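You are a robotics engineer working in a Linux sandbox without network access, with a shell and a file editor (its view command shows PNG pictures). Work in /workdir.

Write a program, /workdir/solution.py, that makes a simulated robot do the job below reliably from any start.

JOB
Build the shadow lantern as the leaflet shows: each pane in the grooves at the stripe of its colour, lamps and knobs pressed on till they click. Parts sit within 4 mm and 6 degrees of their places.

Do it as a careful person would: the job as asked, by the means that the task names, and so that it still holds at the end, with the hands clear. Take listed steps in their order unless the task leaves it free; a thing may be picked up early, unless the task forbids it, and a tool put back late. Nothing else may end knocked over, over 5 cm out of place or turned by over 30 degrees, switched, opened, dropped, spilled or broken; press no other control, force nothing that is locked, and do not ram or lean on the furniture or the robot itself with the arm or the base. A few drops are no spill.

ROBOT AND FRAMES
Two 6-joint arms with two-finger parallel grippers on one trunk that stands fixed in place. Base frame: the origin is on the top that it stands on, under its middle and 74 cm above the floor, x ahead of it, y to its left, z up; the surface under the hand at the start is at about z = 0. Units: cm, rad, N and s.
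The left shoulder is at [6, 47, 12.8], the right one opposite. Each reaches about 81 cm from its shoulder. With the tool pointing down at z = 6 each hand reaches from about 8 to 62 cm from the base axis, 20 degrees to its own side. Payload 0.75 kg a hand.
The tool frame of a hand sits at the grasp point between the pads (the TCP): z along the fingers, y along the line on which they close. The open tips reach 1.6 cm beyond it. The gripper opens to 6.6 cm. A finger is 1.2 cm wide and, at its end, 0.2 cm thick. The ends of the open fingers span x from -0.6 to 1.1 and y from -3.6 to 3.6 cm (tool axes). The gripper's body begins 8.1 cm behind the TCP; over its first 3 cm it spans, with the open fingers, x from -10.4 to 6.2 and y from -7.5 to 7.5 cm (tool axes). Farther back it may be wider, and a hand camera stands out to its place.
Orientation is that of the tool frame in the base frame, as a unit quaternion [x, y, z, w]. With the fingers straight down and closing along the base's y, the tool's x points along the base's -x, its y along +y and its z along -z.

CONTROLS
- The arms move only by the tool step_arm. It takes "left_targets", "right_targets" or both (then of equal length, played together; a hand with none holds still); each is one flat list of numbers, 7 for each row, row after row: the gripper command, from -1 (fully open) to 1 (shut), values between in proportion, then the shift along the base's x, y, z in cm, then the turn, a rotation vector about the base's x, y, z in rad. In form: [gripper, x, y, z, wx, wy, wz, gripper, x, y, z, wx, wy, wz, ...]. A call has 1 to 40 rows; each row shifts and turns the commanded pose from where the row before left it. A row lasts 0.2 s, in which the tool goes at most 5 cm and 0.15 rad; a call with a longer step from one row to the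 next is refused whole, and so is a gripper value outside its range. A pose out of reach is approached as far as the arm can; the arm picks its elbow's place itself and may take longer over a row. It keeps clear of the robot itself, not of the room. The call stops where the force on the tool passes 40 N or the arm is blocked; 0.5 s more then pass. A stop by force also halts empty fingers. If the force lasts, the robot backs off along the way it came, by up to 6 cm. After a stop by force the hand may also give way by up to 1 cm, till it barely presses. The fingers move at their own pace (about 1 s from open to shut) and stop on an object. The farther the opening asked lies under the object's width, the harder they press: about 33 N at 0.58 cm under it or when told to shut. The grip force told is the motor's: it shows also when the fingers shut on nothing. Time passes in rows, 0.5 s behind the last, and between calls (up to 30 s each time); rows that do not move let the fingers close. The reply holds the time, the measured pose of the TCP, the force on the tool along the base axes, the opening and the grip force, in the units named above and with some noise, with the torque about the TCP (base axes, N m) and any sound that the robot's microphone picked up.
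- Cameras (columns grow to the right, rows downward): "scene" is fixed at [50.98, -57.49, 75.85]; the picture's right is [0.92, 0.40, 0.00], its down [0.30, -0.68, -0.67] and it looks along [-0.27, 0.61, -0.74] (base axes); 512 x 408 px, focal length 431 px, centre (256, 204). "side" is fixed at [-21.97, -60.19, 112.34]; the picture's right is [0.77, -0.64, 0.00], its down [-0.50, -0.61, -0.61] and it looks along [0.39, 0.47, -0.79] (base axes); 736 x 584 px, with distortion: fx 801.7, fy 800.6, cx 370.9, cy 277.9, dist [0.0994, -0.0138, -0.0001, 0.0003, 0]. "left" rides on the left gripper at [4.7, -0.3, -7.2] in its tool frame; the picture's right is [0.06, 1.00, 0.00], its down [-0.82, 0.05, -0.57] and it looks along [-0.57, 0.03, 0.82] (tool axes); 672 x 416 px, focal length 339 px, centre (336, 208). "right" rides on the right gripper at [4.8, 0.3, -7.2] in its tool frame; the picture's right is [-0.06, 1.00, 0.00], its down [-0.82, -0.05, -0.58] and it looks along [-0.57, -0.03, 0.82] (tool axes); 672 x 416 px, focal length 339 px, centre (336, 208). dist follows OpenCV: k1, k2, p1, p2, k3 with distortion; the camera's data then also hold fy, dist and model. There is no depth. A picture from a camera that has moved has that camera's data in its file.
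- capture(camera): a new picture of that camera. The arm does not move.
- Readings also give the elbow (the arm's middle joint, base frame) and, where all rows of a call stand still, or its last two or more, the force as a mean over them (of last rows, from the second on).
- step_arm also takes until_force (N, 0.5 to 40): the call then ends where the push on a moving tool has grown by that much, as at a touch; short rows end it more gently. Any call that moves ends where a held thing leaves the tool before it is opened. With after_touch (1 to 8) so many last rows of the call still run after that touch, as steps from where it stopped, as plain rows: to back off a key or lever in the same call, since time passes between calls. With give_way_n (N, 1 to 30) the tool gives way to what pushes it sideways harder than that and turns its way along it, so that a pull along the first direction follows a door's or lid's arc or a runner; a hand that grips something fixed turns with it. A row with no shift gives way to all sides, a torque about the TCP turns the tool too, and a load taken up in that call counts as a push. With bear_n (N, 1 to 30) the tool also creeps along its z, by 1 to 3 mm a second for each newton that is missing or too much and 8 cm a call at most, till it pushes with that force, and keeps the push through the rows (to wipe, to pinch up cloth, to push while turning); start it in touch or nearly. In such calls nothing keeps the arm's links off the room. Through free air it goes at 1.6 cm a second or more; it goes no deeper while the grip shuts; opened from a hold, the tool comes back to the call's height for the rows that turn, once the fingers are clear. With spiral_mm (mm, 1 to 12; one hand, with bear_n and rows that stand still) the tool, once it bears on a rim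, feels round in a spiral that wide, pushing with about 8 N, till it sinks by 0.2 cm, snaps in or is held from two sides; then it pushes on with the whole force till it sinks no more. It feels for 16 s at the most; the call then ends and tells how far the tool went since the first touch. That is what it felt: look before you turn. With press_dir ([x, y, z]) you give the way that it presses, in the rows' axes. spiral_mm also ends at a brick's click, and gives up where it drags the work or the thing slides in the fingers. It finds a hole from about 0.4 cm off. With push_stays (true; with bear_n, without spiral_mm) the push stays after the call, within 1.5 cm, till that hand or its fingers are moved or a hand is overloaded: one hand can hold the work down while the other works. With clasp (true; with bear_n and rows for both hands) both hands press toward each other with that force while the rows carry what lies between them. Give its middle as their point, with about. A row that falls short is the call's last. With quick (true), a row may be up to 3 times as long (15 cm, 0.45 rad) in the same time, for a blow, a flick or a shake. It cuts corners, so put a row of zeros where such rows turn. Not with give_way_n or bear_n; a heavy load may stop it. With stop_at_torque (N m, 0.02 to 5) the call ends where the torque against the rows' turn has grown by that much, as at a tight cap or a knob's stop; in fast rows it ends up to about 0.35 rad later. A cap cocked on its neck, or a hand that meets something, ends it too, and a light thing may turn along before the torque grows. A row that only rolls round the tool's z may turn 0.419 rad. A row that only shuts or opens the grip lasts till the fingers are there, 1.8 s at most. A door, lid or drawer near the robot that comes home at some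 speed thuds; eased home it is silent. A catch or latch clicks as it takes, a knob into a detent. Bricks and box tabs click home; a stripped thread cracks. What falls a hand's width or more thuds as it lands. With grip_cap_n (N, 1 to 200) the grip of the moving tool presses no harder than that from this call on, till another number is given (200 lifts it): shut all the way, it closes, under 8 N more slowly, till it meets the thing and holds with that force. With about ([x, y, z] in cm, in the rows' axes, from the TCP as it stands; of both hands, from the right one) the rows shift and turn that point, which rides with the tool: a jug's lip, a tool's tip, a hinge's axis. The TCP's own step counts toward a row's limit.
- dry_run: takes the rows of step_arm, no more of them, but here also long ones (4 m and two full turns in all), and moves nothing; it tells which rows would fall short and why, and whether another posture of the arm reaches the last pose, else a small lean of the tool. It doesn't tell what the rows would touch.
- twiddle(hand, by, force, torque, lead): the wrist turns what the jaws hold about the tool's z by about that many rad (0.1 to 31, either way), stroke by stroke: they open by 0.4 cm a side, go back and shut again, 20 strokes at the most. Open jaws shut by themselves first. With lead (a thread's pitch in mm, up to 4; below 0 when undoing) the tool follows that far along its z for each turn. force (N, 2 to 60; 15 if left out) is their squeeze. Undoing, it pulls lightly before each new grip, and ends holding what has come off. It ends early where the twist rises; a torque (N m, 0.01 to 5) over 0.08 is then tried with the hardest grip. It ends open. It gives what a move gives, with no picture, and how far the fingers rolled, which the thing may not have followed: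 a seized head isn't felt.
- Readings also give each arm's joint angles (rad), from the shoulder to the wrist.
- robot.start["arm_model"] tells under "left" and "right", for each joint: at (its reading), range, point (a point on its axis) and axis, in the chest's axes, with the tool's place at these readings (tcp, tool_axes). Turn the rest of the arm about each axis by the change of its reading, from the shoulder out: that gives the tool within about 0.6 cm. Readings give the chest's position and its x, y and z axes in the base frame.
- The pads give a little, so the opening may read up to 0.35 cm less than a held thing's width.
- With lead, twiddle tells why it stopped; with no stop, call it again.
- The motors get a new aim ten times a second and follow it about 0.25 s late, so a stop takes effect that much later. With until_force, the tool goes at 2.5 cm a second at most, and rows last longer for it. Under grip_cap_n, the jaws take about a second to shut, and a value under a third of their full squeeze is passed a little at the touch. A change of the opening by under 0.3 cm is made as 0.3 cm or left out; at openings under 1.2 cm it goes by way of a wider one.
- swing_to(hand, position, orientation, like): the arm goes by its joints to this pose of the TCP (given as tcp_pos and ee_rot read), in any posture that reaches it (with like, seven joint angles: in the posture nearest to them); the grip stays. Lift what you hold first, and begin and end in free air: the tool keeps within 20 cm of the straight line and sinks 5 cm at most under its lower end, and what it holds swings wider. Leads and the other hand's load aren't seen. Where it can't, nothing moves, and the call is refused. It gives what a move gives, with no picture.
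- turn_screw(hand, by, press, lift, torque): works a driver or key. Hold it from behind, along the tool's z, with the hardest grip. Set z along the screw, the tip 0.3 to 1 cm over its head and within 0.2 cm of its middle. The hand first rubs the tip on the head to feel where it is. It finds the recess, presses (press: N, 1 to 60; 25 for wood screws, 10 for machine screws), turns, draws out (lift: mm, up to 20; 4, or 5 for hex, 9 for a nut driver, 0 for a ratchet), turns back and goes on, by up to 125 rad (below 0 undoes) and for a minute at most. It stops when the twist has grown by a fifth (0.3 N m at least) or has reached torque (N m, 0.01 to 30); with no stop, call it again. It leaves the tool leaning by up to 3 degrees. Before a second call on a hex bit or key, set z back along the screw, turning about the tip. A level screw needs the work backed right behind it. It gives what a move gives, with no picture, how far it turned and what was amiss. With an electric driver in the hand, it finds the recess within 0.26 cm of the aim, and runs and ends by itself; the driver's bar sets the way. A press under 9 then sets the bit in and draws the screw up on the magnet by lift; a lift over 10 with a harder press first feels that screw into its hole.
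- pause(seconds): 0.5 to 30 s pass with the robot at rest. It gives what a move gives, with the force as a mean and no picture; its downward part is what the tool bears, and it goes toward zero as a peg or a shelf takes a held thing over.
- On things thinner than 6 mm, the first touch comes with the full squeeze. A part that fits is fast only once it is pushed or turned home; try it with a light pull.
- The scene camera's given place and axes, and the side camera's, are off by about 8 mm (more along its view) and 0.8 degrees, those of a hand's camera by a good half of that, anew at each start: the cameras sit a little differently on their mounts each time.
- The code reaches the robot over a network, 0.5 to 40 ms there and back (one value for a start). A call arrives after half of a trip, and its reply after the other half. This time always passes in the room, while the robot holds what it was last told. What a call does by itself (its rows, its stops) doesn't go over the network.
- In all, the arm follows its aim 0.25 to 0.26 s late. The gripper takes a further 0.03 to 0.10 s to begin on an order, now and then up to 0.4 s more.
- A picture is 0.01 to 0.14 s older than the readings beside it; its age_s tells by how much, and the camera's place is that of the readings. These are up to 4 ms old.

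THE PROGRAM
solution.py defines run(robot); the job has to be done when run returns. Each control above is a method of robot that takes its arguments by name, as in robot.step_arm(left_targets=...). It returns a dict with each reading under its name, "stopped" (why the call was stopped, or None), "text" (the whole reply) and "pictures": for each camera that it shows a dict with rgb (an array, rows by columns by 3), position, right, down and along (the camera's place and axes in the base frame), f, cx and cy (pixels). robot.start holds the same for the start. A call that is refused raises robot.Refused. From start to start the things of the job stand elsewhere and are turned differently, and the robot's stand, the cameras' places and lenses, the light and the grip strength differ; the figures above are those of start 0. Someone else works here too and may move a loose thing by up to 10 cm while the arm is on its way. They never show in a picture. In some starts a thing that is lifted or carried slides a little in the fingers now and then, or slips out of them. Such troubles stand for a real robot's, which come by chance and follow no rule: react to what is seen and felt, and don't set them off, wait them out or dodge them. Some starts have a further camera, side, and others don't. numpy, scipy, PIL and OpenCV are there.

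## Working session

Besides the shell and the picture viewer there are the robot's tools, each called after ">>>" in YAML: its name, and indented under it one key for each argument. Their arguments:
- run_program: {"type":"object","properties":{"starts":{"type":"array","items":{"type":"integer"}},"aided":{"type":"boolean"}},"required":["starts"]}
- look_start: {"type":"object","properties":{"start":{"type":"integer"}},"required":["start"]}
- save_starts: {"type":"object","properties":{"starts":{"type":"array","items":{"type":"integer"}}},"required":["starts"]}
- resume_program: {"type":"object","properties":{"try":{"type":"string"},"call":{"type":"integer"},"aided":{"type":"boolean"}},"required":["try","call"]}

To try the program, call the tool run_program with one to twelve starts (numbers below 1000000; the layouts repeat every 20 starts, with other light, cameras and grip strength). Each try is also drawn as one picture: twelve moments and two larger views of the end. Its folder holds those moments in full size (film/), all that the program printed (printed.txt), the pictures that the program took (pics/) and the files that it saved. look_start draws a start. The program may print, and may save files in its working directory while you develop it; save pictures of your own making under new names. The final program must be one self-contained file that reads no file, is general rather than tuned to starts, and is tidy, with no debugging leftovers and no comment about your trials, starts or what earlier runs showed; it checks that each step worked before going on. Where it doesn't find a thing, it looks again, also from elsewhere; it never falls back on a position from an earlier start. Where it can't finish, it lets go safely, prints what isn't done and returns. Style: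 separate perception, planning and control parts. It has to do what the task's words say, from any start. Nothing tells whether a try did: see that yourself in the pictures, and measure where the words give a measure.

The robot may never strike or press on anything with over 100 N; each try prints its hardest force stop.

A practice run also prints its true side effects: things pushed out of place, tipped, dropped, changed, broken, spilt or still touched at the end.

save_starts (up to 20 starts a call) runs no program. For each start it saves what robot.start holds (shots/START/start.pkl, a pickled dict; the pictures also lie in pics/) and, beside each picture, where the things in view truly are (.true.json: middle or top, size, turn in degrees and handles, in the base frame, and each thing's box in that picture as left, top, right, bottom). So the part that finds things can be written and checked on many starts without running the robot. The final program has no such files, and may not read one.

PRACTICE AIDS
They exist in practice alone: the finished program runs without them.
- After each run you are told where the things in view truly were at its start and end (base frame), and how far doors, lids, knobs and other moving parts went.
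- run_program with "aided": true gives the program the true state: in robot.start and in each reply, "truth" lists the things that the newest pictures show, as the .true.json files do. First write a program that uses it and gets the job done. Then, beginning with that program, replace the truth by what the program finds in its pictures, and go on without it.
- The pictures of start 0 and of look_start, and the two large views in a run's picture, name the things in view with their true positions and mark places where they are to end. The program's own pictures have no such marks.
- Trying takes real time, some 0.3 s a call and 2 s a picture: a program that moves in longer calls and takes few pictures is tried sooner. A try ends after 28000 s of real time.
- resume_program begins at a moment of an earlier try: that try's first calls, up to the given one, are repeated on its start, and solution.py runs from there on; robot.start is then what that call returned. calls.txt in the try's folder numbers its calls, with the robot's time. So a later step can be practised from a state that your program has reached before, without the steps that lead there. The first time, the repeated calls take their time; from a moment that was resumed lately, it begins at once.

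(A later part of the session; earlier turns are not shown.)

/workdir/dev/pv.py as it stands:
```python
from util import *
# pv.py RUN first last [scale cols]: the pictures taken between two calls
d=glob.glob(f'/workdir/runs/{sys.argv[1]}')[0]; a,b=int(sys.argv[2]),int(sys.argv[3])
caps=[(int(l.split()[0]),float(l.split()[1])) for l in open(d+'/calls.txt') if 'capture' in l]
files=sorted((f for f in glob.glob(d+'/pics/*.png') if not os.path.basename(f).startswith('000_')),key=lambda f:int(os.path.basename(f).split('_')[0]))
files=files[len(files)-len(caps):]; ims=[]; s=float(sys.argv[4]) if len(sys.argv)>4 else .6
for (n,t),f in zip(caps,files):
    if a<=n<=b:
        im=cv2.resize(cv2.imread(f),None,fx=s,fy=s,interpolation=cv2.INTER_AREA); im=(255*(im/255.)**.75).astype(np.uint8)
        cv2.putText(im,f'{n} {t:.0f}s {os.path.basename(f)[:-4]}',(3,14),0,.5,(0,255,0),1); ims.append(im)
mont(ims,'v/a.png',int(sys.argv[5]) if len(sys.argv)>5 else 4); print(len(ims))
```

```bash
cd /workdir; cp old/final_c.py solution.py; grep -n -E "Setback|!!" runs/055_start10*/out.txt; n=$(grep -n "^top frame" runs/055_start1020/out.txt | head -1 | cut -d: -f1); tail -n +$n runs/055_start1020/out.txt | cut -c1-260 | head -130
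```

```text
runs/055_start1024/out.txt:356:Setback: the left arm was stopped (stopped in row 7 (left hand): the held thing left the tool; the commanded pose is now the measured one).
runs/055_start1024/out.txt:357:!! the left arm was stopped (stopped in row 7 (left hand): the held thing left the tool; the commanded pose is now the measured one) call 544
top frame left tilt 10 cost 1.8 [ 0.    0.   13.47]
  spot left top frame [[0.94, 183.0]] [24.487 13.059  1.602]
  grasp error [-0.13  -0.105 -0.078  0.003 -0.003  0.004]  gap 2.07 error [-0.095 -0.005 -0.054 -0.001 -0.001 -0.004]
      jump 5/50      jump 4/45      jump 0/43  spot right base [[0.97, 116.0], [1.0, 26.0], [0.85, 20.0], [0.97, 81.0], [0.54, 31.0], [1.0, 4.0], [1.0, 4.0], [0.85, 59.0], [0.0, 0.0], [0.0, 0.0], [0.81, 116.0], [0.62, 146.0], [0.72, 25.0], [0.28, 83.0]] [31.25
  look left [[0.94, 100.0], [0.0, 0.0], [0.54, 15.0], [0.0, 0.0], [0.0, 0.0], [0.0, 0.0]] doubt 0.509 grip [ 0.052  0.013  0.149 -0.008  0.006  0.002] off [ 0.7  0.7 17.2 14.7 -7.6  3.9]
  look left [[0.92, 101.0], [0.0, 0.0], [0.8, 9.0], [0.0, 0.0], [0.0, 0.0], [0.0, 0.0]] doubt 0.313 grip [ 0.032  0.013  0.16  -0.009  0.007  0.003] off [ -6.   -3.5   2.4   8.4  11.3 -11.9]
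      jump 16/21      jump 16/21  look right [[0.87, 228.0], [0.0, 0.0], [0.94, 88.0], [0.97, 64.0], [0.5, 12.0], [1.0, 5.0]] doubt 0.063 grip [ 0.033  0.013  0.158 -0.008  0.008  0.003] off [ -4.5  -5.1   4.4   6.3  11.  -16.9]
      jump! 79/21      jump -4/24  look right [[0.81, 234.0], [0.0, 0.0], [0.75, 57.0], [0.81, 97.0], [0.9, 90.0], [0.87, 31.0]] doubt 0.056 grip [ 0.537  0.027  0.251 -0.005  0.018  0.   ] off [ -3.   -0.2   4.1  14.5  12.3 -16.7]
      jump! 20/18      jump 2/25  look right [[0.88, 185.0], [0.0, 0.0], [0.88, 108.0], [0.96, 71.0], [0.81, 26.0], [0.77, 99.0]] doubt 0.067 grip [ 0.328  0.031  0.028 -0.008  0.011 -0.004] off [ -2.7  -1.5   8.6   5.7   9.8 -10.4]
  == over call 549 clock 1070.3 true [([30.9, -4.5, 16.5], [16.0, 17.0], -99.0, 1)] mine [30.982 -4.595 16.536] base [([31.1, -4.5, 1.9], 171.0)] [31.238 -4.433 -0.21 ] drag [ 1. 14.  2.  4.  1.  1.]
   peck 0 [-0. -0.]    hover [1.8 0.4 2. ]    hover [-0.2  0.6 -0.1]
      sink 0.22 [ 0.9  0.9 -1.7  1.3 -1.1  2.1] F 0.0
      sink 0.47 [ 0.4  0.6 -7.3  1.5 -1.2  2.7] F 0.1
      jump 16/24  look left right [[0.86, 283.0]] doubt 0.079 grip [ 0.217  0.019  0.018 -0.006  0.003  0.001] off [-0.3  0.1 -8.2  0.5  2.   1.3]
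      sink 1.17 [  0.1  -0.6 -13.6  -1.9   1.4   2.7] F -0.1
      sink 2.18 [ -0.3  -0.4 -18.8  -7.1  -0.1   2.6] F 1.0
      sink 2.33 [ -0.8  -1.9 -18.8 -16.4  -2.5   0.9] F 10.7
      jump 2/30      jump -1/64      jump 4/30      jump 0/62      jump 2/30      jump -0/62  spot left right top frame [[0.0, 0.0], [0.0, 0.0], [0.95, 45.0], [0.79, 74.0], [1.0, 31.0], [0.92, 13.0], [0.19, 20.0], [0.84, 139.0], [0.0, 0.0], [0.0, 0.0], [0.85, 
  confirm [  0.77 376.  ] [-0.037  0.001 -0.011  0.001  0.002 -0.007]
  == done call 564 clock 1088.3 true [([31.2, -4.5, 13.8], [13.4, 14.2], -99.0, 0)] mine [31.326 -4.55  13.677] base [([31.1, -4.5, 1.9], 171.0)] [31.267 -4.5   -0.172] drag [ 2. 15.  4.  1.  3.  2.]
knob left tilt 35 cost 3.3 [-4.91  4.91 14.22]
  spot left knob [[0.94, 50.0]] [24.506 21.665  1.62 ]
  grasp error [ 0.013  0.081  0.028 -0.002 -0.005  0.002]  gap 1.55 error [ 0.034  0.061  0.078 -0.002 -0.004  0.   ]
      jump 3/47      jump 2/43  spot right base [[0.96, 115.0], [1.0, 5.0], [0.95, 5.0], [1.0, 61.0], [0.82, 17.0], [0.75, 4.0], [0.0, 0.0], [0.9, 31.0], [0.0, 0.0], [0.0, 0.0], [0.77, 96.0], [0.62, 124.0], [0.67, 9.0], [0.25, 60.0], [0.64, 134.0]] [31.316 -4.
  look left [[0.95, 33.0], [0.0, 0.0], [1.0, 16.0]] doubt 0.200 grip [-0.005  0.004 -0.011 -0.     0.002  0.   ] off [ 1.1  0.8 12.2 14.5  4.8 -0.1]
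  look left [[0.96, 33.0], [0.0, 0.0], [0.93, 14.0]] doubt 0.169 grip [-0.006  0.004 -0.006 -0.001  0.     0.   ] off [-0.2  0.9  9.5  1.3 -0.9 -2.7]
  look right [[0.87, 23.0], [0.0, 0.0], [0.94, 77.0]] doubt 0.055 grip [-0.007  0.005 -0.006 -0.001  0.001  0.   ] off [-0.3  0.7 11.3 -1.3  2.2 -2.4]
      jump -2/12  look right [[0.86, 28.0], [0.0, 0.0], [0.78, 77.0]] doubt 0.042 grip [-0.007  0.004 -0.005 -0.     0.001  0.   ] off [-0.3  0.7 11.5 -1.6  1.3 -3.4]
  == over call 581 clock 1135.5 true [([18.1, 26.3, 1.7], [0.4, 2.9], -90.0, 0)] mine [ 35.35  -10.101  17.676] base [([31.1, -4.5, 1.9], 171.0)] [31.309 -4.459 -0.168] drag [ 1. 13.  1.  1.  1.  1.]
   peck 0 [-0. -0.]    hover [0.3 0.2 1.9]
      sink 0.22 [-0.1  0.2  0.7 -1.  -0.9 -1.3] F -0.3
      sink 0.37 [ 0.7 -0.7 -0.7 -4.3 -3.7  1. ] F 0.1
      sink 0.52 [-0.2  0.  -4.9  0.3 -0.3  2.3] F 0.0
      sink 0.79 [-0.2 -0.1 -6.5 -0.3 -0.9  2.5] F -0.4
      sink 1.04 [-0.9 -0.  -9.7  0.8  0.2  2.3] F -0.9
      sink 1.53 [ -0.1  -1.8 -10.7  -7.5  -6.7  -2.2] F 1.0
      sink 1.68 [  0.5  -2.5 -11.  -17.4  -9.3  -2.5] F 5.7
    push 10 [  1.   -2.7 -11.2 -19.1 -11.8  -0.6] F [ 1.8 -4.  11.6]
    push 15 [  0.   -1.8 -11.2 -14.  -10.3  -3.3] F [-1.2  3.2 13.7]
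    push 20 [  0.2  -1.8 -11.3 -14.9  -9.6  -1.4] F [-0.5  2.1 19.1]
    push 25 [ -0.4  -0.3 -11.3  -7.1  -7.9  -4.8] F [-1.7  4.4 22. ]
      text ['heard: snap']
    push 30 [ -0.4  -0.5 -12.4  -7.7  -5.4  -3.2] F [-0.2  0.3 29.3]
      jump -0/49  spot left right knob [[0.0, 0.0], [0.0, 0.0], [1.0, 59.0], [1.0, 53.0], [0.0, 0.0], [0.0, 0.0], [0.0, 0.0], [0.89, 18.0], [0.0, 0.0], [0.0, 0.0], [0.75, 64.0], [0.8, 87.0], [0.97, 91.0], [0.86, 10.0], [0.69, 247.0], [0.91, 75.0]] [ 35.351 -10
  confirm [ 0.91 75.  ] [-0.017 -0.019  0.031 -0.    -0.    -0.   ]
  == done call 600 clock 1161.6 true [([18.1, 26.3, 1.7], [0.4, 2.9], -90.0, 0)] mine [ 35.351 -10.179  15.298] base [([31.1, -4.5, 1.9], 171.0)] [31.304 -4.488 -0.15 ] drag [ 3. 15.  1.  2.  1.  2.]
knob left tilt 20 cost 2.4 [ 4.91  4.91 14.22]
  spot left knob [[0.84, 43.0]] [24.53  26.168  1.621]
  grasp error [ 0.051 -0.096 -0.017 -0.     0.005 -0.001]  gap 1.51 error [ 0.057 -0.088 -0.02  -0.001  0.005  0.   ]
      jump 2/48      jump -1/44  spot right base [[0.97, 115.0], [0.8, 5.0], [0.99, 5.0], [1.0, 61.0], [0.83, 18.0], [1.0, 4.0], [0.0, 0.0], [0.93, 31.0], [0.0, 0.0], [0.0, 0.0], [0.75, 89.0], [0.76, 126.0], [0.67, 9.0], [0.34, 64.0], [0.65, 133.0], [0.89, 19.
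  look left [[0.97, 30.0], [0.0, 0.0], [1.0, 12.0]] doubt 0.190 grip [-0.101  0.008  0.053 -0.002 -0.009  0.001] off [ 2.9  0.4 11.9 13.6  4.7 -3.8]
  look left [[1.0, 29.0], [0.0, 0.0], [0.92, 12.0]] doubt 0.154 grip [-0.099  0.007  0.051 -0.003 -0.012  0.001] off [ 0.4  0.2  6.2  1.9  3.6 -2. ]
      jump 2/8      jump 1/14      jump 3/8      jump 3/13  look right [[0.62, 24.0], [0.42, 12.0], [0.74, 108.0]] doubt 0.057 grip [-0.095  0.007  0.043 -0.003 -0.012  0.001] off [ 0.3  0.3  6.9 -0.   0.1 -0.9]
  == over call 616 clock 1196.8 true [([17.9, 26.3, 1.7], [0.4, 2.9], -89.0, 0)] mine [25.693 -8.583 17.255] base [([31.1, -4.5, 1.9], 171.0)] [31.316 -4.496 -0.143] drag [ 2. 12.  1.  3.  1.  4.]
   peck 0 [-0. -0.]    hover [ 0.2 -0.2  0.8]
      sink 0.22 [ 0.4 -0.6 -2.6 -0.4 -0.1 -0.6] F -0.8
      sink 0.56 [ 0.2 -0.6 -6.3 -0.5  0.  -1. ] F -1.9
      sink 1.01 [ 0.1 -0.4 -9.4 -2.1 -0.3 -1.3] F -1.2
      sink 1.51 [  0.1  -0.6  -9.5 -11.3  -3.7  -1.6] F 0.8
      sink 1.66 [  0.2  -1.2  -9.6 -14.3  -2.5  -1.4] F 2.0
    push 10 [  0.1  -0.9  -9.7 -12.2  -3.6  -1.3] F [ 1.1 -3.1 11.3]
    push 15 [ -0.1  -1.1  -9.8 -15.5  -2.5   0.1] F [-1.3  1.6 12.6]
    push 20 [ -0.3  -0.6 -10.  -11.6  -0.6   0.3] F [ 0.5 -1.8 18.6]
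    push 25 [ -1.1  -0.7 -10.3 -11.6   2.5  -5.8] F [ 1.1 -3.1 24. ]
      text ['heard: snap']
    push 30 [ -0.9  -0.6 -11.1 -10.5   2.7  -5.6] F [ 1.2 -2.6 28. ]
      jump -1/70      jump -0/69  spot left right knob [[0.3, 10.0], [0.0, 0.0], [1.0, 30.0], [0.83, 113.0], [1.0, 63.0], [1.0, 9.0], [0.0, 0.0], [0.76, 79.0], [0.0, 0.0], [0.0, 0.0], [0.83, 118.0], [0.9, 91.0], [0.7, 10.0], [0.68, 120.0], [0.65, 322.0], [0.86
  confirm [ 0.87 71.  ] [-0.02  -0.032  0.048  0.    -0.    -0.   ]
  == done call 633 clock 1221.6 true [([17.9, 26.3, 1.7], [0.4, 2.9], -89.0, 0)] mine [25.617 -8.623 15.373] base [([31.1, -4.5, 1.9], 171.0)] [31.252 -4.5   -0.114] drag [ 2. 12.  2.  3.  1.  2.]
knob left tilt 15 cost 2.0 [-4.91 -4.91 14.22]
  spot left knob [[0.85, 48.0]] [18.481 21.656  1.616]
  grasp error [-0.036  0.134 -0.037  0.002  0.001 -0.002]  gap 1.51 error [ 0.004  0.112  0.001 -0.001  0.001 -0.   ]
      jump 2/47      jump 3/43  spot right base [[0.97, 115.0], [0.0, 0.0], [1.0, 6.0], [1.0, 61.0], [0.72, 16.0], [1.0, 4.0], [0.0, 0.0], [0.92, 26.0], [0.0, 0.0], [0.0, 0.0], [0.75, 89.0], [0.71, 115.0], [0.67, 9.0], [0.3, 63.0], [0.71, 125.0], [0.79, 19.0],
  look left [[1.0, 27.0], [0.0, 0.0], [1.0, 22.0]] doubt 0.136 grip [-0.071 -0.001 -0.003 -0.001 -0.     0.   ] off [ 0.3 -2.4 12.  11.9  7.9 -5.7]
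  look left [[0.93, 27.0], [0.0, 0.0], [1.0, 23.0]] doubt 0.116 grip [-0.071  0.001 -0.009 -0.002  0.001  0.001] off [-1.4  0.2  7.3  6.4  6.   3.1]
  look right [[1.0, 11.0], [0.0, 0.0], [0.57, 14.0]] doubt 0.053 grip [-0.067  0.001 -0.018 -0.002  0.001  0.001] off [-1.3  0.4  9.4  2.5  4.5  2.8]
  == over call 649 clock 1256.1 true [([18.0, 26.4, 1.7], [0.4, 2.9], -90.0, 0)] mine [36.892 -0.487 17.569] base [([31.1, -4.5, 1.9], 171.0)] [31.336 -4.452 -0.114] drag [ 2. 11.  1.  2.  1.  1.]
   peck 0 [-0. -0.]    hover [0.1 1.  0.4]    hover [-1.2 -0.2  0.3]
      sink 0.22 [ 0.6  1.2 -3.2  0.2  1.  -2. ] F 0.8
      sink 0.62 [ 0.8  0.7 -9.6 -1.9  0.3 -1.8] F 1.1
      sink 1.53 [  1.4  -0.4 -11.1 -13.5  -7.2  -2.9] F 5.4
      sink 1.68 [  1.1  -0.3 -11.2 -16.3  -8.7  -3.2] F 5.0
    push 10 [  0.6   0.3 -11.2 -18.1  -8.4  -5.2] F [-0.6  1.3  9.6]
    push 15 [  0.7   0.2 -11.3 -20.3  -9.4  -5.2] F [ 3.1 -4.2 16. ]
      text ['heard: snap']
    push 20 [  0.3   1.  -12.4 -17.9  -4.6   1.2] F [-1.1  1.7 16.7]
      jump 2/54      jump -1/53      jump 0/52  spot left right knob [[0.0, 0.0], [0.88, 8.0], [0.59, 45.0], [1.0, 40.0], [0.0, 0.0], [0.86, 19.0], [0.51, 9.0], [0.73, 161.0], [0.0, 0.0], [0.0, 0.0], [0.49, 19.0], [0.0, 0.0], [0.8, 20.0], [0.88, 17.0], [0.72, 
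  confirm [ 0.87 67.  ] [-0.03  -0.014  0.027 -0.    -0.    -0.   ]
  == done call 664 clock 1276.3 true [([18.0, 26.4, 1.7], [0.4, 2.9], -90.0, 0)] mine [36.982 -0.481 15.363] base [([31.1, -4.5, 1.9], 171.0)] [31.303 -4.449 -0.108] drag [ 3. 12.  5.  1.  4.  1.]
knob left tilt 0 cost 1.3 [ 4.91 -4.91 14.22]
  spot left knob [[0.81, 42.0]] [18.522 26.182  1.6  ]
  grasp error [ 0.051  0.042  0.044 -0.     0.003 -0.001]  gap 1.51 error [ 0.053 -0.025  0.036  0.004  0.003 -0.   ]
      jump -1/47      jump -1/44  spot right base [[0.97, 115.0], [0.0, 0.0], [1.0, 5.0], [1.0, 61.0], [0.81, 16.0], [1.0, 4.0], [0.0, 0.0], [0.92, 26.0], [0.0, 0.0], [0.0, 0.0], [0.77, 89.0], [0.74, 115.0], [0.0, 0.0], [0.39, 63.0], [0.71, 122.0], [0.8, 18.0]
  look left [[0.99, 25.0], [1.0, 132.0], [0.98, 14.0]] doubt 0.092 grip [-0.177 -0.001 -0.214  0.001  0.007  0.   ] off [ 1.7  0.7 19.2 25.2  7.4 -6. ]
  look left [[0.97, 24.0], [0.99, 147.0], [0.95, 19.0]] doubt 0.079 grip [-0.175  0.001 -0.223 -0.     0.012  0.   ] off [ 1.  -0.7  3.6 15.   4.7  2.7]
      jump -1/12  look right [[0.94, 17.0], [0.0, 0.0], [0.81, 81.0]] doubt 0.047 grip [-0.156  0.002 -0.259 -0.     0.011  0.   ] off [ 0.9 -0.3  4.9  8.9  3.3  1.9]
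  == over call 679 clock 1310.5 true [([27.1, 1.1, 17.2], [15.9, 18.4], -99.0, 0)] mine [27.43   0.983 17.165] base [([31.1, -4.5, 1.9], 171.0)] [31.325 -4.511 -0.107] drag [ 3. 15.  5.  1.  2.  1.]
   peck 0 [-0. -0.]    hover [0.2 0.1 0.2]
      sink 0.22 [ 0.1  0.  -3.3  2.8  2.3  1.1] F -0.8
      sink 0.63 [-0.1  0.4 -6.8  3.8  2.7  1.1] F -0.5
      sink 1.09 [ 0.2 -0.1 -9.6 -0.8  0.6  1.2] F -0.4
      sink 1.53 [ -0.    0.3 -11.1  -9.7  -3.2   1.3] F 0.9
      sink 1.68 [  0.6  -1.1 -11.5 -16.7  -6.4   2.9] F 8.6
    push 10 [  0.6  -1.1 -11.5 -16.7  -6.4   2.9] F [ 1.  -3.3 11.4]
    push 15 [  0.2  -1.2 -11.6 -21.2  -6.1   2.9] F [ 0.9  1.4 12.5]
      text ['heard: snap']
    push 20 [ -0.2  -0.6 -12.3 -19.7  -5.7   2.7] F [ 1.2 -3.9 18.6]
      jump 2/11      jump 0/80      jump 2/11      jump -0/79      jump 2/11      jump 0/77  spot left right knob [[1.0, 172.0], [0.89, 37.0], [0.93, 14.0], [0.88, 46.0], [1.0, 49.0], [0.92, 12.0], [0.35, 27.0], [0.85, 174.0], [0.0, 0.0], [0.0, 0.0], [0.21, 20
  confirm [ 0.81 63.  ] [-0.015 -0.029  0.055  0.    -0.     0.   ]
  == done call 694 clock 1331.1 true [([27.0, 1.1, 15.5], [14.2, 16.7], -99.0, 0)] mine [27.277  1.024 15.431] base [([31.1, -4.5, 1.9], 171.0)] [31.327 -4.532 -0.109] drag [ 3. 16.  7.  1.  4.  1.]
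The lantern is built.
```

```bash
cd /workdir; cat src/d_fitting.py; sed -n 1,140p src/c_parts.py | grep -n -A22 "def knob_shape"
```

```text
# ======================================================================================
# Perception 3: one joint belief about all poses, corrected by the edges in pictures
# ======================================================================================

JUMP_STRAIN = 15  # the chi-square beyond which a correction speaks for a jump


class Pose:
    """A link in a chain of rigid transforms."""

    def __init__(self, T):
        self.T = self.mean = T


def composed(chain):
    T = np.eye(4)
    for pose in chain:
        T = T @ pose.T
    return T


def spread(shift, rise, lean, turn):
    """Standard deviations for a pose whose z is upright: cm, cm, degrees, degrees."""
    return np.array([shift, shift, rise, lean * DEG, lean * DEG, turn * DEG])


class Belief:
    """The uncertain poses, with the joint covariance of their twists."""

    def __init__(self):
        self.poses, self.cov = [], np.zeros((0, 0))

    def _span(self, pose):
        return 6 * self.poses.index(pose) + np.arange(6)

    def add(self, T, deviations):
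        self.poses.append(Pose(T))
        self.cov = np.pad(self.cov, (0, 6))
        self.loosen(self.poses[-1], deviations)
        return self.poses[-1]

    def drop(self, pose):
        if pose in self.poses:
            span = self._span(pose)
            self.cov = np.delete(np.delete(self.cov, span, 0), span, 1)
            self.poses.remove(pose)

    def loosen(self, pose, deviations):
        span = self._span(pose)
        self.cov[span, span] += np.square(deviations)

    def sensitivity(self, viewer, chain):
        """How a chain's end moves against a viewer's, in its own axes, with all the twists."""
        result = np.zeros((6, len(self.cov)))
        from_world = inverse(composed(chain))
        for poses, sign in ((chain, 1), (viewer, -1)):
            T = from_world
            for pose in poses:
                T = T @ pose.T
                if pose in self.poses:
                    result[:, self._span(pose)] += sign * adjoint(T)
        return result

    def try_out(self, twists):
        for pose, twist in zip(self.poses, np.reshape(twists, (-1, 6))):
            pose.T = nudged(pose.mean, twist)

    def revert(self):
        for pose in self.poses:
            pose.T = pose.mean

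    def accept(self, fit):
        self.try_out(fit.twists)
        self.cov = self.informed(fit.information)
        for pose in self.poses:
            pose.mean = pose.T

    def informed(self, information):
        cov = np.linalg.solve(np.eye(len(self.cov)) + self.cov @ information, self.cov)
        return (cov + cov.T) / 2

    def remember(self):
        return {pose: pose.mean for pose in self.poses}, self.cov.copy()

    def recall(self, memory):
        """Forgets what has since been learnt about the poses in a memory; newer ones stay as they are."""
        means, cov = memory
        kept = [pose for pose in means if pose in self.poses]
        then = np.concatenate([6 * list(means).index(pose) + np.arange(6) for pose in kept])
        now = np.concatenate([self._span(pose) for pose in kept])
        self.cov[now] = self.cov[:, now] = 0
        self.cov[np.ix_(now, now)] = cov[np.ix_(then, then)]
        for pose in kept:
            pose.T = pose.mean = means[pose]


class Item:
    """A shape at the end of a chain of poses. It is fitted, or it only hides others."""

    def __init__(self, shape, chain, fitted=True, margin=0.1, owner=None):
        self.shape, self.chain, self.fitted, self.margin, self.owner = shape, tuple(chain), fitted, margin, owner

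    @property
    def T(self):
        return composed(self.chain)


class Shot:
    """A picture, the chain of poses that leads to its camera, and the items it may show."""

    def __init__(self, picture, chain, items=()):
        self.rgb = None
        if "rgb" in picture:
            self.rgb = np.asarray(picture["rgb"], np.float32)
            self.log = np.log(cv2.GaussianBlur(self.rgb, (0, 0), 1.3) + 14)
        self.focal, self.centre = picture["f"], np.array([picture["cx"], picture["cy"]]) - 0.5
        self.size = 2 * self.centre + 1
        self.chain, self.items = tuple(chain), list(items)
        self.freeze()

    def freeze(self):
        """Notes where the camera and the items are by the present poses."""
        self.T = composed(self.chain)
        self.placed = {item: inverse(self.T) @ item.T for item in self.items}

    def pixels(self, seen):
        return seen[..., :2] / np.maximum(seen[..., 2:], 1e-3) * self.focal + self.centre

    def project(self, points):
        return self.pixels(apply(inverse(self.T), points))

    def inside(self, pixels, border=3):
        return ((pixels > border) & (pixels < self.size - 1 - border)).all(-1)

    def hidden(self, seen, owner=None):
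        """Which of these points, in the camera's frame, lie behind some item."""
        result, ways = np.zeros(len(seen), bool), unit(seen)
        for item, T in self.placed.items():
            low, high = item.shape.hull.low.min(0), item.shape.hull.high.max(0)
            middle, bound = apply(T, (low + high) / 2), np.linalg.norm(high - low) / 2 + item.margin
            near = np.flatnonzero(~result & (middle @ middle - (ways @ middle) ** 2 < bound ** 2))
            rays, eye = seen[near] @ T[:3, :3], -T[:3, 3] @ T[:3, :3]
            for solid in item.shape.solids if len(near) else ():
                planes = solid.planes
                room = (-0.05 if item is owner else item.margin) - planes[:, 3] - planes[:, :3] @ eye
                speed = rays @ planes[:, :3].T + 1e-12
                when = room / speed
                enter = np.where(speed < 0, when, 0).max(1)
                result[near[enter < np.where(speed > 0, when, 1).min(1).clip(max=1)]] = True
        return result


def sample(image, points):
    points = np.asarray(points, np.float32)
    return cv2.remap(image, points[..., 0], points[..., 1], cv2.INTER_LINEAR, borderMode=cv2.BORDER_REPLICATE)


class Contour:
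    """The visible edge points of one item in one shot, and where the picture has them."""

    BIAS = np.array([0.35, 0.15, 0.15])  # px, common to all points: across the edges, rightward, downward

    def __init__(self, shot, item, gap=3.5, framed=True):
        self.shot, self.item = shot, item
        T = shot.placed[item]
        rows, shown = item.shape.outline(inverse(T)[:3, 3])
        seen = apply(T, rows[:, :3])
        pixel = shot.pixels(seen)
        along, inward = (shot.pixels(seen + 0.01 * rows[:, k:k + 3] @ T[:3, :3].T) - pixel for k in (3, 6))
        length = np.linalg.norm(along, axis=1) * 100 * rows[:, 10]
        index = np.flatnonzero(shown & (seen[:, 2] > 2) & (shot.inside(pixel) | (not framed)))
        index = index[np.diff(np.cumsum(np.minimum(length[index], gap)) // gap, prepend=0) > 0]
        self.index = index = index[~shot.hidden(seen[index], item)]
        self.points, self.kind = rows[index, :3], rows[index, 9].astype(int)
        self.pixel, self.along = pixel[index], unit(along[index])
        normal = self.along[:, ::-1] * (1, -1)
        self.normal = normal * np.sign((normal * inward[index]).sum(1, keepdims=True) + 1e-12)
        self.target, self.quality = self.pixel, np.zeros(len(index))

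    def __len__(self):
        return len(self.index)

    def contrast(self, inner, outer, gain=1.5):
        """How well the log colours on both sides suit each point's kind, from -1 to 1."""
        change, weights, gold = inner - outer, CONTRASTS[self.kind], self.kind == GOLD
        signed, loose = (change @ weights[:, :3, None])[..., 0], weights[:, 3] > 0
        signed[loose] = np.maximum(signed[loose], weights[loose, 3:] * np.linalg.norm(change[loose], axis=-1))
        signed[gold] *= np.clip((inner[gold] @ (1, 0, -1) - 0.35) / 0.3, 0, 1)
        return np.tanh(signed * gain)

    def support(self, at, span):
        """The contrast found with the points at these pixels, given as points x trials x 2."""
        normal = span * self.normal[:, None]
        return self.contrast(sample(self.shot.log, at + normal), sample(self.shot.log, at - normal))

    def match(self, reach):
        """Finds the best edge across each point, within about reach pixels."""
        steps = np.arange(-np.ceil(reach) - 4, np.ceil(reach) + 5)
        across = self.pixel[:, None] + steps[:, None] * self.normal[:, None]
        colour = sum(sample(self.shot.rgb, across + k * self.along[:, None]) for k in (-1.5, -0.5, 0.5, 1.5)) / 4
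        slope = np.linalg.norm(colour[:, 2:] - colour[:, :-2], axis=2) / 2
        before, peak, after = slope[:, :-2], slope[:, 1:-1], slope[:, 2:]
        log = np.log(colour + 14)
        quality = self.contrast((log[:, 3:-1] + log[:, 4:]) / 2, (log[:, 1:-3] + log[:, :-4]) / 2, 3).clip(0)
        quality *= (peak >= before) & (peak > after)
        quality *= np.clip((peak - 2) / 5, 0, 1)
        place = steps[2:-2] + 0.5 * (before - after) / np.minimum(before - 2 * peak + after, -1e-6)
        best = (quality * np.sqrt(peak) * np.exp(-np.minimum((place / reach) ** 2, 30))).argmax(1)
        rows = np.arange(len(best))
        self.quality = quality[rows, best]
        self.target = self.pixel + (place[rows, best] * (self.quality > 0))[:, None] * self.normal

    def flow(self):
        """The derivatives of the points' pixels by the item's twist."""
        T = self.shot.placed[self.item]
        seen = apply(T, self.points)
        lens = np.zeros((len(seen), 2, 3))
        lens[:, 0, 0] = lens[:, 1, 1] = 1
        lens[:, :, 2] = -seen[:, :2] / seen[:, 2:]
        lens = lens @ T[:3, :3] * (self.shot.focal / seen[:, 2, None, None])
        return np.concatenate([lens, np.cross(self.points[:, None], lens)], 2)

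    def misses(self):
        return ((self.target - self.shot.pixels(apply(self.shot.placed[self.item], self.points))) * self.normal).sum(1)

    def evidence(self, weight):
        """The information on the item's twist and the pull on it, less what a bias would explain."""
        slope = np.c_[np.einsum("nj,njk->nk", self.normal, self.flow()), np.ones(len(self)), self.normal]
        both = slope.T @ (weight[:, None] * np.c_[slope, self.misses()])
        both = both[:6] - both[:6, 6:9] @ np.linalg.solve(both[6:, 6:9] + np.diag(self.BIAS ** -2), both[6:])
        return both[:, :6], both[:, 9]

    def hits(self):
        """For each point, how surely the picture has its edge where the fit puts it."""
        return np.minimum(self.quality * 2, 1) * (np.abs(self.misses()) < 1.4)


def contours_of(shots, gap=3.5):
    for shot in shots:
        shot.freeze()
    found = [Contour(shot, item, gap) for shot in shots for item in shot.items if item.fitted]
    return [contour for contour in found if len(contour) > 3]


class Fit:
    """Finds the twists that lay the items' edges on those in the shots; the belief stays as it is."""

    def __init__(self, belief, shots, reaches=(6, 3.5, 2, 1.5), twists=None):
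        self.twists = np.zeros(len(belief.cov)) if twists is None else twists
        belief.try_out(self.twists)
        for reach in reaches:
            self.contours = contours_of(shots)
            links = [belief.sensitivity(c.shot.chain, c.item.chain) for c in self.contours]
            for contour in self.contours:
                contour.match(reach)
            for scale in (reach, reach / 2, max(reach / 3, 0.6)):
                self._step(belief, links, scale)
                for shot in shots:
                    shot.freeze()
        self.hits = [contour.hits() for contour in self.contours]
        self.score = sum(hits.sum() for hits in self.hits) - self.strain
        belief.revert()

    def _step(self, belief, links, scale):
        count = len(self.twists)
        self.information, pull = np.zeros((count, count)), np.zeros(count)
        for contour, link in zip(self.contours, links):
            weight = contour.quality / (1 + (contour.misses() / scale) ** 2) ** 1.5 / max(scale, 0.8) ** 2
            information, push = contour.evidence(weight)
            self.information += link.T @ information @ link
            pull += link.T @ push
        force = np.linalg.solve(np.eye(count) + self.information @ belief.cov, pull + self.information @ self.twists)
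        self.twists = belief.cov @ force
        self.strain = force @ self.twists
        belief.try_out(self.twists)

    def share(self, *owners):
        """The share of these owners' visible edge points that were found, and their count."""
        hits = np.concatenate([[]] + [h for c, h in zip(self.contours, self.hits) if c.item.owner in owners])
        return (hits.mean() if len(hits) else 0.0), len(hits)

    def share_beyond(self, pose):
        """The same for all that moves with a pose."""
        return self.share(*[contour.item.owner for contour in self.contours if pose in contour.item.chain])


def search(belief, shots):
    """Like Fit, but also begun from the best places in a sweep of the poses over all that the belief allows."""
    contours = contours_of(shots, gap=8)
    if not contours:
        return Fit(belief, shots, (1.5,))
    values, vectors = np.linalg.eigh(belief.cov)
    root = vectors * np.sqrt(values.clip(0))
    flows = [c.flow() @ (belief.sensitivity(c.shot.chain, c.item.chain) @ root) for c in contours]
    across = np.concatenate([np.einsum("nj,njk->nk", c.normal, flow) for c, flow in zip(contours, flows)])
    _, sizes, ways = np.linalg.svd(across / np.sqrt(len(across)), full_matrices=False)
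    sizes, ways = sizes[:4], ways[:4]
    pitch = 2.2
    while np.prod(2 * (3 * sizes // pitch) + 1) > 9000:
        pitch *= 1.1
    grid = [np.arange(-(3 * size // pitch), 3 * size // pitch + 1) * pitch / max(size, 1e-6) for size in sizes]
    trials = np.array(list(itertools.product(*grid)))
    trials = trials[np.linalg.norm(trials, axis=1) < 3.3]
    support = -0.5 * np.square(trials).sum(1)
    for contour, flow in zip(contours, flows):
        at = contour.pixel[:, None] + (flow @ ways.T @ trials.T).transpose(0, 2, 1)
        support += (contour.support(at, max(2, pitch * 0.7)) * contour.shot.inside(at, 0)).sum(0)
    fits = []
    while len(fits) < 3 and np.isfinite(support.max()):
        k = support.argmax()
        fits.append(Fit(belief, shots, (max(5, pitch * 1.5), 3), root @ (ways.T @ trials[k])))
        taken = np.linalg.norm((trials - trials[k]) * sizes, axis=1) < 2.2 * pitch
        support[taken | (support < 0.7 * support[k])] = -np.inf
    starts = max(fits, key=lambda fit: fit.score).twists, None
    return max((Fit(belief, shots, (3, 2, 1.5), twists) for twists in starts), key=lambda fit: fit.score)


def search_from(pose, twists, belief, shots):
    """Like search, but begun anew with one pose moved by each of these twists; the best beginning stays."""
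    results = []
    for T in [nudged(pose.mean, twist) for twist in twists]:
        pose.T = pose.mean = T
        results.append((search(belief, shots), T))
    fit, pose.mean = max(results, key=lambda result: result[0].score)
    belief.revert()
    return fit


def search_with_jumps(jumps, belief, shots):
    """Like search, but where the shots speak for it, poses may have jumped: each by its deviations in jumps.

    A jump earns nothing by merely bringing more edges into view.
    """
    best = search(belief, shots)
    for pose, deviations in jumps.items():
        share, points = best.share_beyond(pose)
        needed, cov = 7 + 0.06 * points, belief.cov.copy()
        if (1 - share) * points < needed and best.strain < JUMP_STRAIN:
            continue
        belief.loosen(pose, deviations)
        jumped = search(belief, shots)
        share, points_then = jumped.share_beyond(pose)
        gain = jumped.score - best.score - share * max(0, points_then - 1.15 * points)
        print("      jump%s %.0f/%.0f" % ("!" * int(gain > needed or min(gain, best.strain - jumped.strain) > JUMP_STRAIN), gain, needed), end="")  # DBG
        if gain > needed or min(gain, best.strain - jumped.strain) > JUMP_STRAIN:
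            best = jumped
        else:
            belief.cov = cov
    return best


def sweep(shots, shape, rest, period, area, pitch):
    """Where in the area a shape may be in its resting pose, by the shots' edges: (x, y, yaw), the best first."""
    reach = np.linalg.norm(apply(rest, shape.corners)[:, :2], axis=1).max()
    yaws = np.linspace(0, period, int(period * reach / pitch / 1.3) + 1, endpoint=False)
    tile = int(8 / pitch)
    xs, ys = (low + pitch * np.arange(-((low - high) // (pitch * tile)) * tile) for low, high in area)
    votes, counts = np.zeros((2, len(xs), len(ys), len(yaws)))
    for shot in shots:
        shot.freeze()
        rows, columns = np.mgrid[0:shot.size[1]:4, 0:shot.size[0]:4]
        rays = np.dstack([(np.dstack([columns, rows]) - shot.centre) / shot.focal, np.ones(rows.shape)])
        clear = ~shot.hidden(rays.reshape(-1, 3) * 14).reshape(rows.shape)
        clear = np.pad(clear[1:-1, 1:-1], 1).astype(np.float32)
        alone = copy.copy(shot)
        for i, j in itertools.product(range(0, len(xs), tile), range(0, len(ys), tile)):
            spots = np.array(list(itertools.product(xs[i:i + tile], ys[j:j + tile], [0])))
            middle = spots.mean(0)
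            depth = apply(inverse(shot.T), middle)[2]
            if not 8 < depth < 60 or not shot.inside(shot.project(middle), -(4 + reach / 2) * shot.focal / depth):
                continue
            shifts = ((spots - middle) @ shot.T[:3, :3]).astype(np.float32)
            for k, yaw in enumerate(yaws):
                item = Item(shape, [Pose(upright(*middle, yaw) @ rest)])
                alone.items = [item]
                alone.freeze()
                contour = Contour(alone, item, max(0.25, reach / 6) * shot.focal / depth, framed=False)
                if len(contour) < 4:
                    continue
                at = shot.pixels(apply(alone.placed[item], contour.points).astype(np.float32)[:, None] + shifts)
                shown = sample(clear, at / 4)
                support = contour.support(at, max(2.0, 0.7 * pitch * shot.focal / depth))
                votes[i:i + tile, j:j + tile, k] += (support * shown).mean(0).reshape(tile, tile)
                counts[i:i + tile, j:j + tile, k] += shown.mean(0).reshape(tile, tile)
    score = votes / (counts + 0.6) * np.outer(xs <= area[0][1], ys <= area[1][1])[..., None]
    for _ in range(12):
        i, j, k = np.unravel_index(score.argmax(), score.shape)
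        if score[i, j, k] < 0.15:
            return
        yield xs[i], ys[j], yaws[k]
        near = np.hypot(*np.meshgrid(xs - xs[i], ys - ys[j], indexing="ij")) < max(1.0, reach / 4)
        score[near[:, :, None] & (np.abs(wrapped(yaws - yaws[k], period or 1)) < 15 * DEG)] = 0
100:def knob_shape():
101-    shape = Shape()
102-    shape.turned([(0.74, 0), (0.74, 0.41)], GOLD)
103-    shape.turned([(0.66, 0.58), (0.85, 1.02), (0.85, 1.7), (0.58, 2.08), (0.1, 2.42)], GOLD, opaque=False)
104-    shape.turned([(0.78, 0.7), (0.78, 1.8), (0.2, 2.45)], None)
105-    return shape.done()
106-
107-
108-def block_shape(x, y, z):
109-    shape = Shape()
110-    shape.box((-x, -y, 0), (x, y, z), ANY, step=0.4)
111-    return shape.done()
112-
113-
114-def finger_shape(side):
115-    """A finger in the tool's frame, with its tip's inner face at y = 0."""
116-    shape = Shape()
117-    flip = np.array([1, side, 1])
118-    near, far = np.array([0.92, 0, 1.7]) * flip, np.array([-0.06, 0, 1.7]) * flip
119-    facing = unit((1, 0, -1.5))
120-    shape.line(near, far, facing, facing, DARK, -UP + side * np.array([0, 1, 0]), 0.1)
121-    shape.line(far, (-1.79, 0.476, -2.9) * flip, facing, facing, DARK, (0, side, 0))
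122-    shape.line((0.92, 0.181, 1.7) * flip, (1.444, 1.31, -0.9) * flip, facing, facing, DARK, (0, -side, -1))
```

```bash
cd /workdir; sed -n 540,600p runs/054_start1020/calls.txt | awk '{printf "%s %s %s | ", $1,$2,substr($4,1,4)}'; dev/p dev/pv.py 054_start1020 556 598 0.62 4; sed -n 340,372p runs/055_start1024/out.txt | cut -c1-240
```

```text
540 1067.2 capt | 541 1071.3 step | 542 1071.3 capt | 543 1077.0 step | 544 1077.0 capt | 545 1080.2 step | 546 1081.5 step | 547 1082.6 step | 548 1082.7 capt | 549 1082.7 capt | 550 1084.3 step | 551 1085.6 step | 552 1087.2 step | 553 1088.7 step | 554 1089.6 step | 555 1091.7 step | 556 1094.0 step | 557 1094.0 capt | 558 1094.0 capt | 559 1109.7 step | 560 1115.3 step | 561 1116.0 step | 562 1116.0 capt | 563 1118.5 step | 564 1120.6 step | 565 1121.7 step | 566 1124.0 step | 567 1124.0 capt | 568 1133.0 step | 569 1133.0 capt | 570 1134.5 step | 571 1134.5 capt | 572 1139.2 step | 573 1139.2 capt | 574 1147.8 step | 575 1147.8 capt | 576 1153.8 step | 577 1153.8 capt | 578 1155.4 step | 579 1157.4 step | 580 1158.7 step | 581 1160.2 step | 582 1161.5 step | 583 1162.8 step | 584 1165.1 step | 585 1167.0 step | 586 1168.3 step | 587 1169.5 step | 588 1170.6 step | 589 1171.9 step | 590 1174.2 step | 591 1176.1 step | 592 1177.5 step | 593 1178.6 step | 594 1179.7 step | 595 1181.3 step | 596 1183.2 step | 597 1183.2 capt | 598 1183.3 capt | 599 1185.2 step | 600 1187.4 step | 11
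      sink 2.93 [  0.3  -0.1 -31.3  -0.8  -0.6  -0.3] F -1.4
      sink 4.13 [  0.1  -0.4 -42.1  -1.5  -1.3   2.4] F -1.3
      sink 5.21 [  0.1  -0.  -52.   -1.2  -1.    0.7] F -0.7
      sink 6.20 [  0.5   0.3 -61.7  -1.4  -2.    0.8] F -0.2
      sink 7.17 [  0.6  -0.2 -71.4  -2.   -2.   -1.1] F -0.2
      sink 8.14 [  0.4   1.  -82.1   1.4  -1.1   0. ] F -1.3
      sink 9.21 [  0.2   1.2 -91.9   1.9   0.6  -2.3] F -1.4
      sink 10.19 [   0.6    1.  -101.7   -0.3   -0.8   -3.4] F -0.7
      sink 11.17 [   1.2    2.5 -109.9    3.3   -2.7   -2.3] F 9.4
      jump -0/12      jump 5/74  spot left right yellow pane [[1.0, 44.0], [0.72, 44.0], [0.96, 115.0], [0.98, 59.0], [0.71, 91.0], [1.0, 18.0], [0.72, 145.0], [0.71, 228.0], [0.0, 0.0], [0.0, 0.0], [0.8, 81.0], [0.0, 0.0], [0.86, 70.0], [0
  confirm [ 0.71 91.  ] [ 0.058  0.008 -0.122  0.     0.005  0.002]
  == done call 535 clock 1086.0 true [([19.0, -11.2, 7.8], [2.4, 13.1], 178.0, 0)] mine [ 18.888 -11.272   7.486] base [([19.1, -6.4, 1.9], -92.0)] [19.097 -6.281 -0.151] drag [ 2. 11.  6.  2.  2.  1.]
top frame left tilt 0 cost 2.0 [ 0.    0.   13.47]
  spot left top frame [[0.98, 191.0]] [24.401 13.077  1.604]
  grasp error [ 0.124 -0.029 -0.117 -0.001  0.001  0.004]  gap 2.08 error [ 0.103 -0.058 -0.115  0.     0.001  0.004]
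      text ['stopped in row 7 (left hand): the held thing left the tool; the commanded pose is now the measured one']
Setback: the left arm was stopped (stopped in row 7 (left hand): the held thing left the tool; the commanded pose is now the measured one).
!! the left arm was stopped (stopped in row 7 (left hand): the held thing left the tool; the commanded pose is now the measured one) call 544
      jump 0/61      jump -1/58      jump -1/57  spot right base [[1.0, 162.0], [0.42, 14.0], [0.33, 48.0], [0.89, 50.0], [0.81, 147.0], [1.0, 7.0], [0.8, 28.0], [0.73, 120.0], [0.0, 0.0], [0.0, 0.0], [0.87, 79.0], [0.71, 60.0], [0.85, 46.0
  spot left top frame [[0.93, 264.0]] [24.371 13.083  1.621]
top frame left tilt 0 cost 1.9 [ 0.    0.   13.47]
  spot left top frame [[0.99, 192.0]] [24.395 13.114  1.597]
  grasp error [ 0.075  0.055  0.045  0.    -0.002  0.003]  gap 2.08 error [ 0.099  0.104  0.037 -0.003 -0.     0.003]
      jump -1/42      jump -0/42      jump 3/40  spot right base [[0.98, 112.0], [0.9, 17.0], [0.88, 26.0], [0.5, 6.0], [0.85, 85.0], [0.75, 4.0], [0.62, 8.0], [0.83, 58.0], [0.0, 0.0], [0.0, 0.0], [0.98, 95.0], [0.55, 31.0], [0.88, 23.0], 
  look left [[0.98, 125.0], [0.0, 0.0], [0.0, 0.0], [0.0, 0.0], [0.0, 0.0], [0.79, 6.0]] doubt 0.432 grip [-0.089 -0.009  0.006  0.007  0.013 -0.003] off [ 0.6 -0.1 17.5 -4.6 10.7  3.9]
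  look left [[0.98, 125.0], [0.0, 0.0], [0.0, 0.0], [0.0, 0.0], [0.0, 0.0], [0.0, 0.0]] doubt 0.435 grip [-0.09  -0.009  0.01   0.007  0.013 -0.003] off [ 0.4 -0.7  7.9 -0.4  1.3  0.3]
      jump -1/26      jump -0/13      jump -1/26      jump -1/12  look right [[0.88, 313.0], [0.0, 0.0], [0.64, 30.0], [0.18, 11.0], [0.79, 17.0], [0.88, 34.0]] doubt 0.044 grip [-0.09  -0.009  0.01   0.007  0.013 -0.003] off [ 1.  -1.2  8.
      jump 12/23      jump 11/20  look right [[0.79, 266.0], [0.0, 0.0], [0.81, 58.0], [0.93, 85.0], [0.79, 29.0], [0.63, 38.0]] doubt 0.033 grip [-0.09  -0.009  0.009  0.007  0.013 -0.003] off [ 1.  -0.7  7.8  4.4 -1.4 -5.4]
  == over call 573 clock 1162.7 true [([19.2, -6.4, 16.6], [16.1, 17.0], -3.0, 0)] mine [19.193 -6.264 16.517] base [([19.1, -6.4, 1.9], -92.0)] [19.119 -6.196 -0.158] drag [ 2. 10.  6.  3.  1.  4.]
   peck 0 [-0. -0.]    hover [ 0.9 -0.2 -2.5]    hover [-0.1  0.4 -2.1]
      sink 0.22 [-0.3  0.1 -2.8  2.3  0.9 -3.2] F 0.7
      sink 0.58 [-0.3 -0.8 -3.6 -1.5 -0.1 -3.6] F 0.6
      sink 0.73 [-0.1 -0.5 -5.6 -0.7 -0.1 -3.4] F -0.7
```

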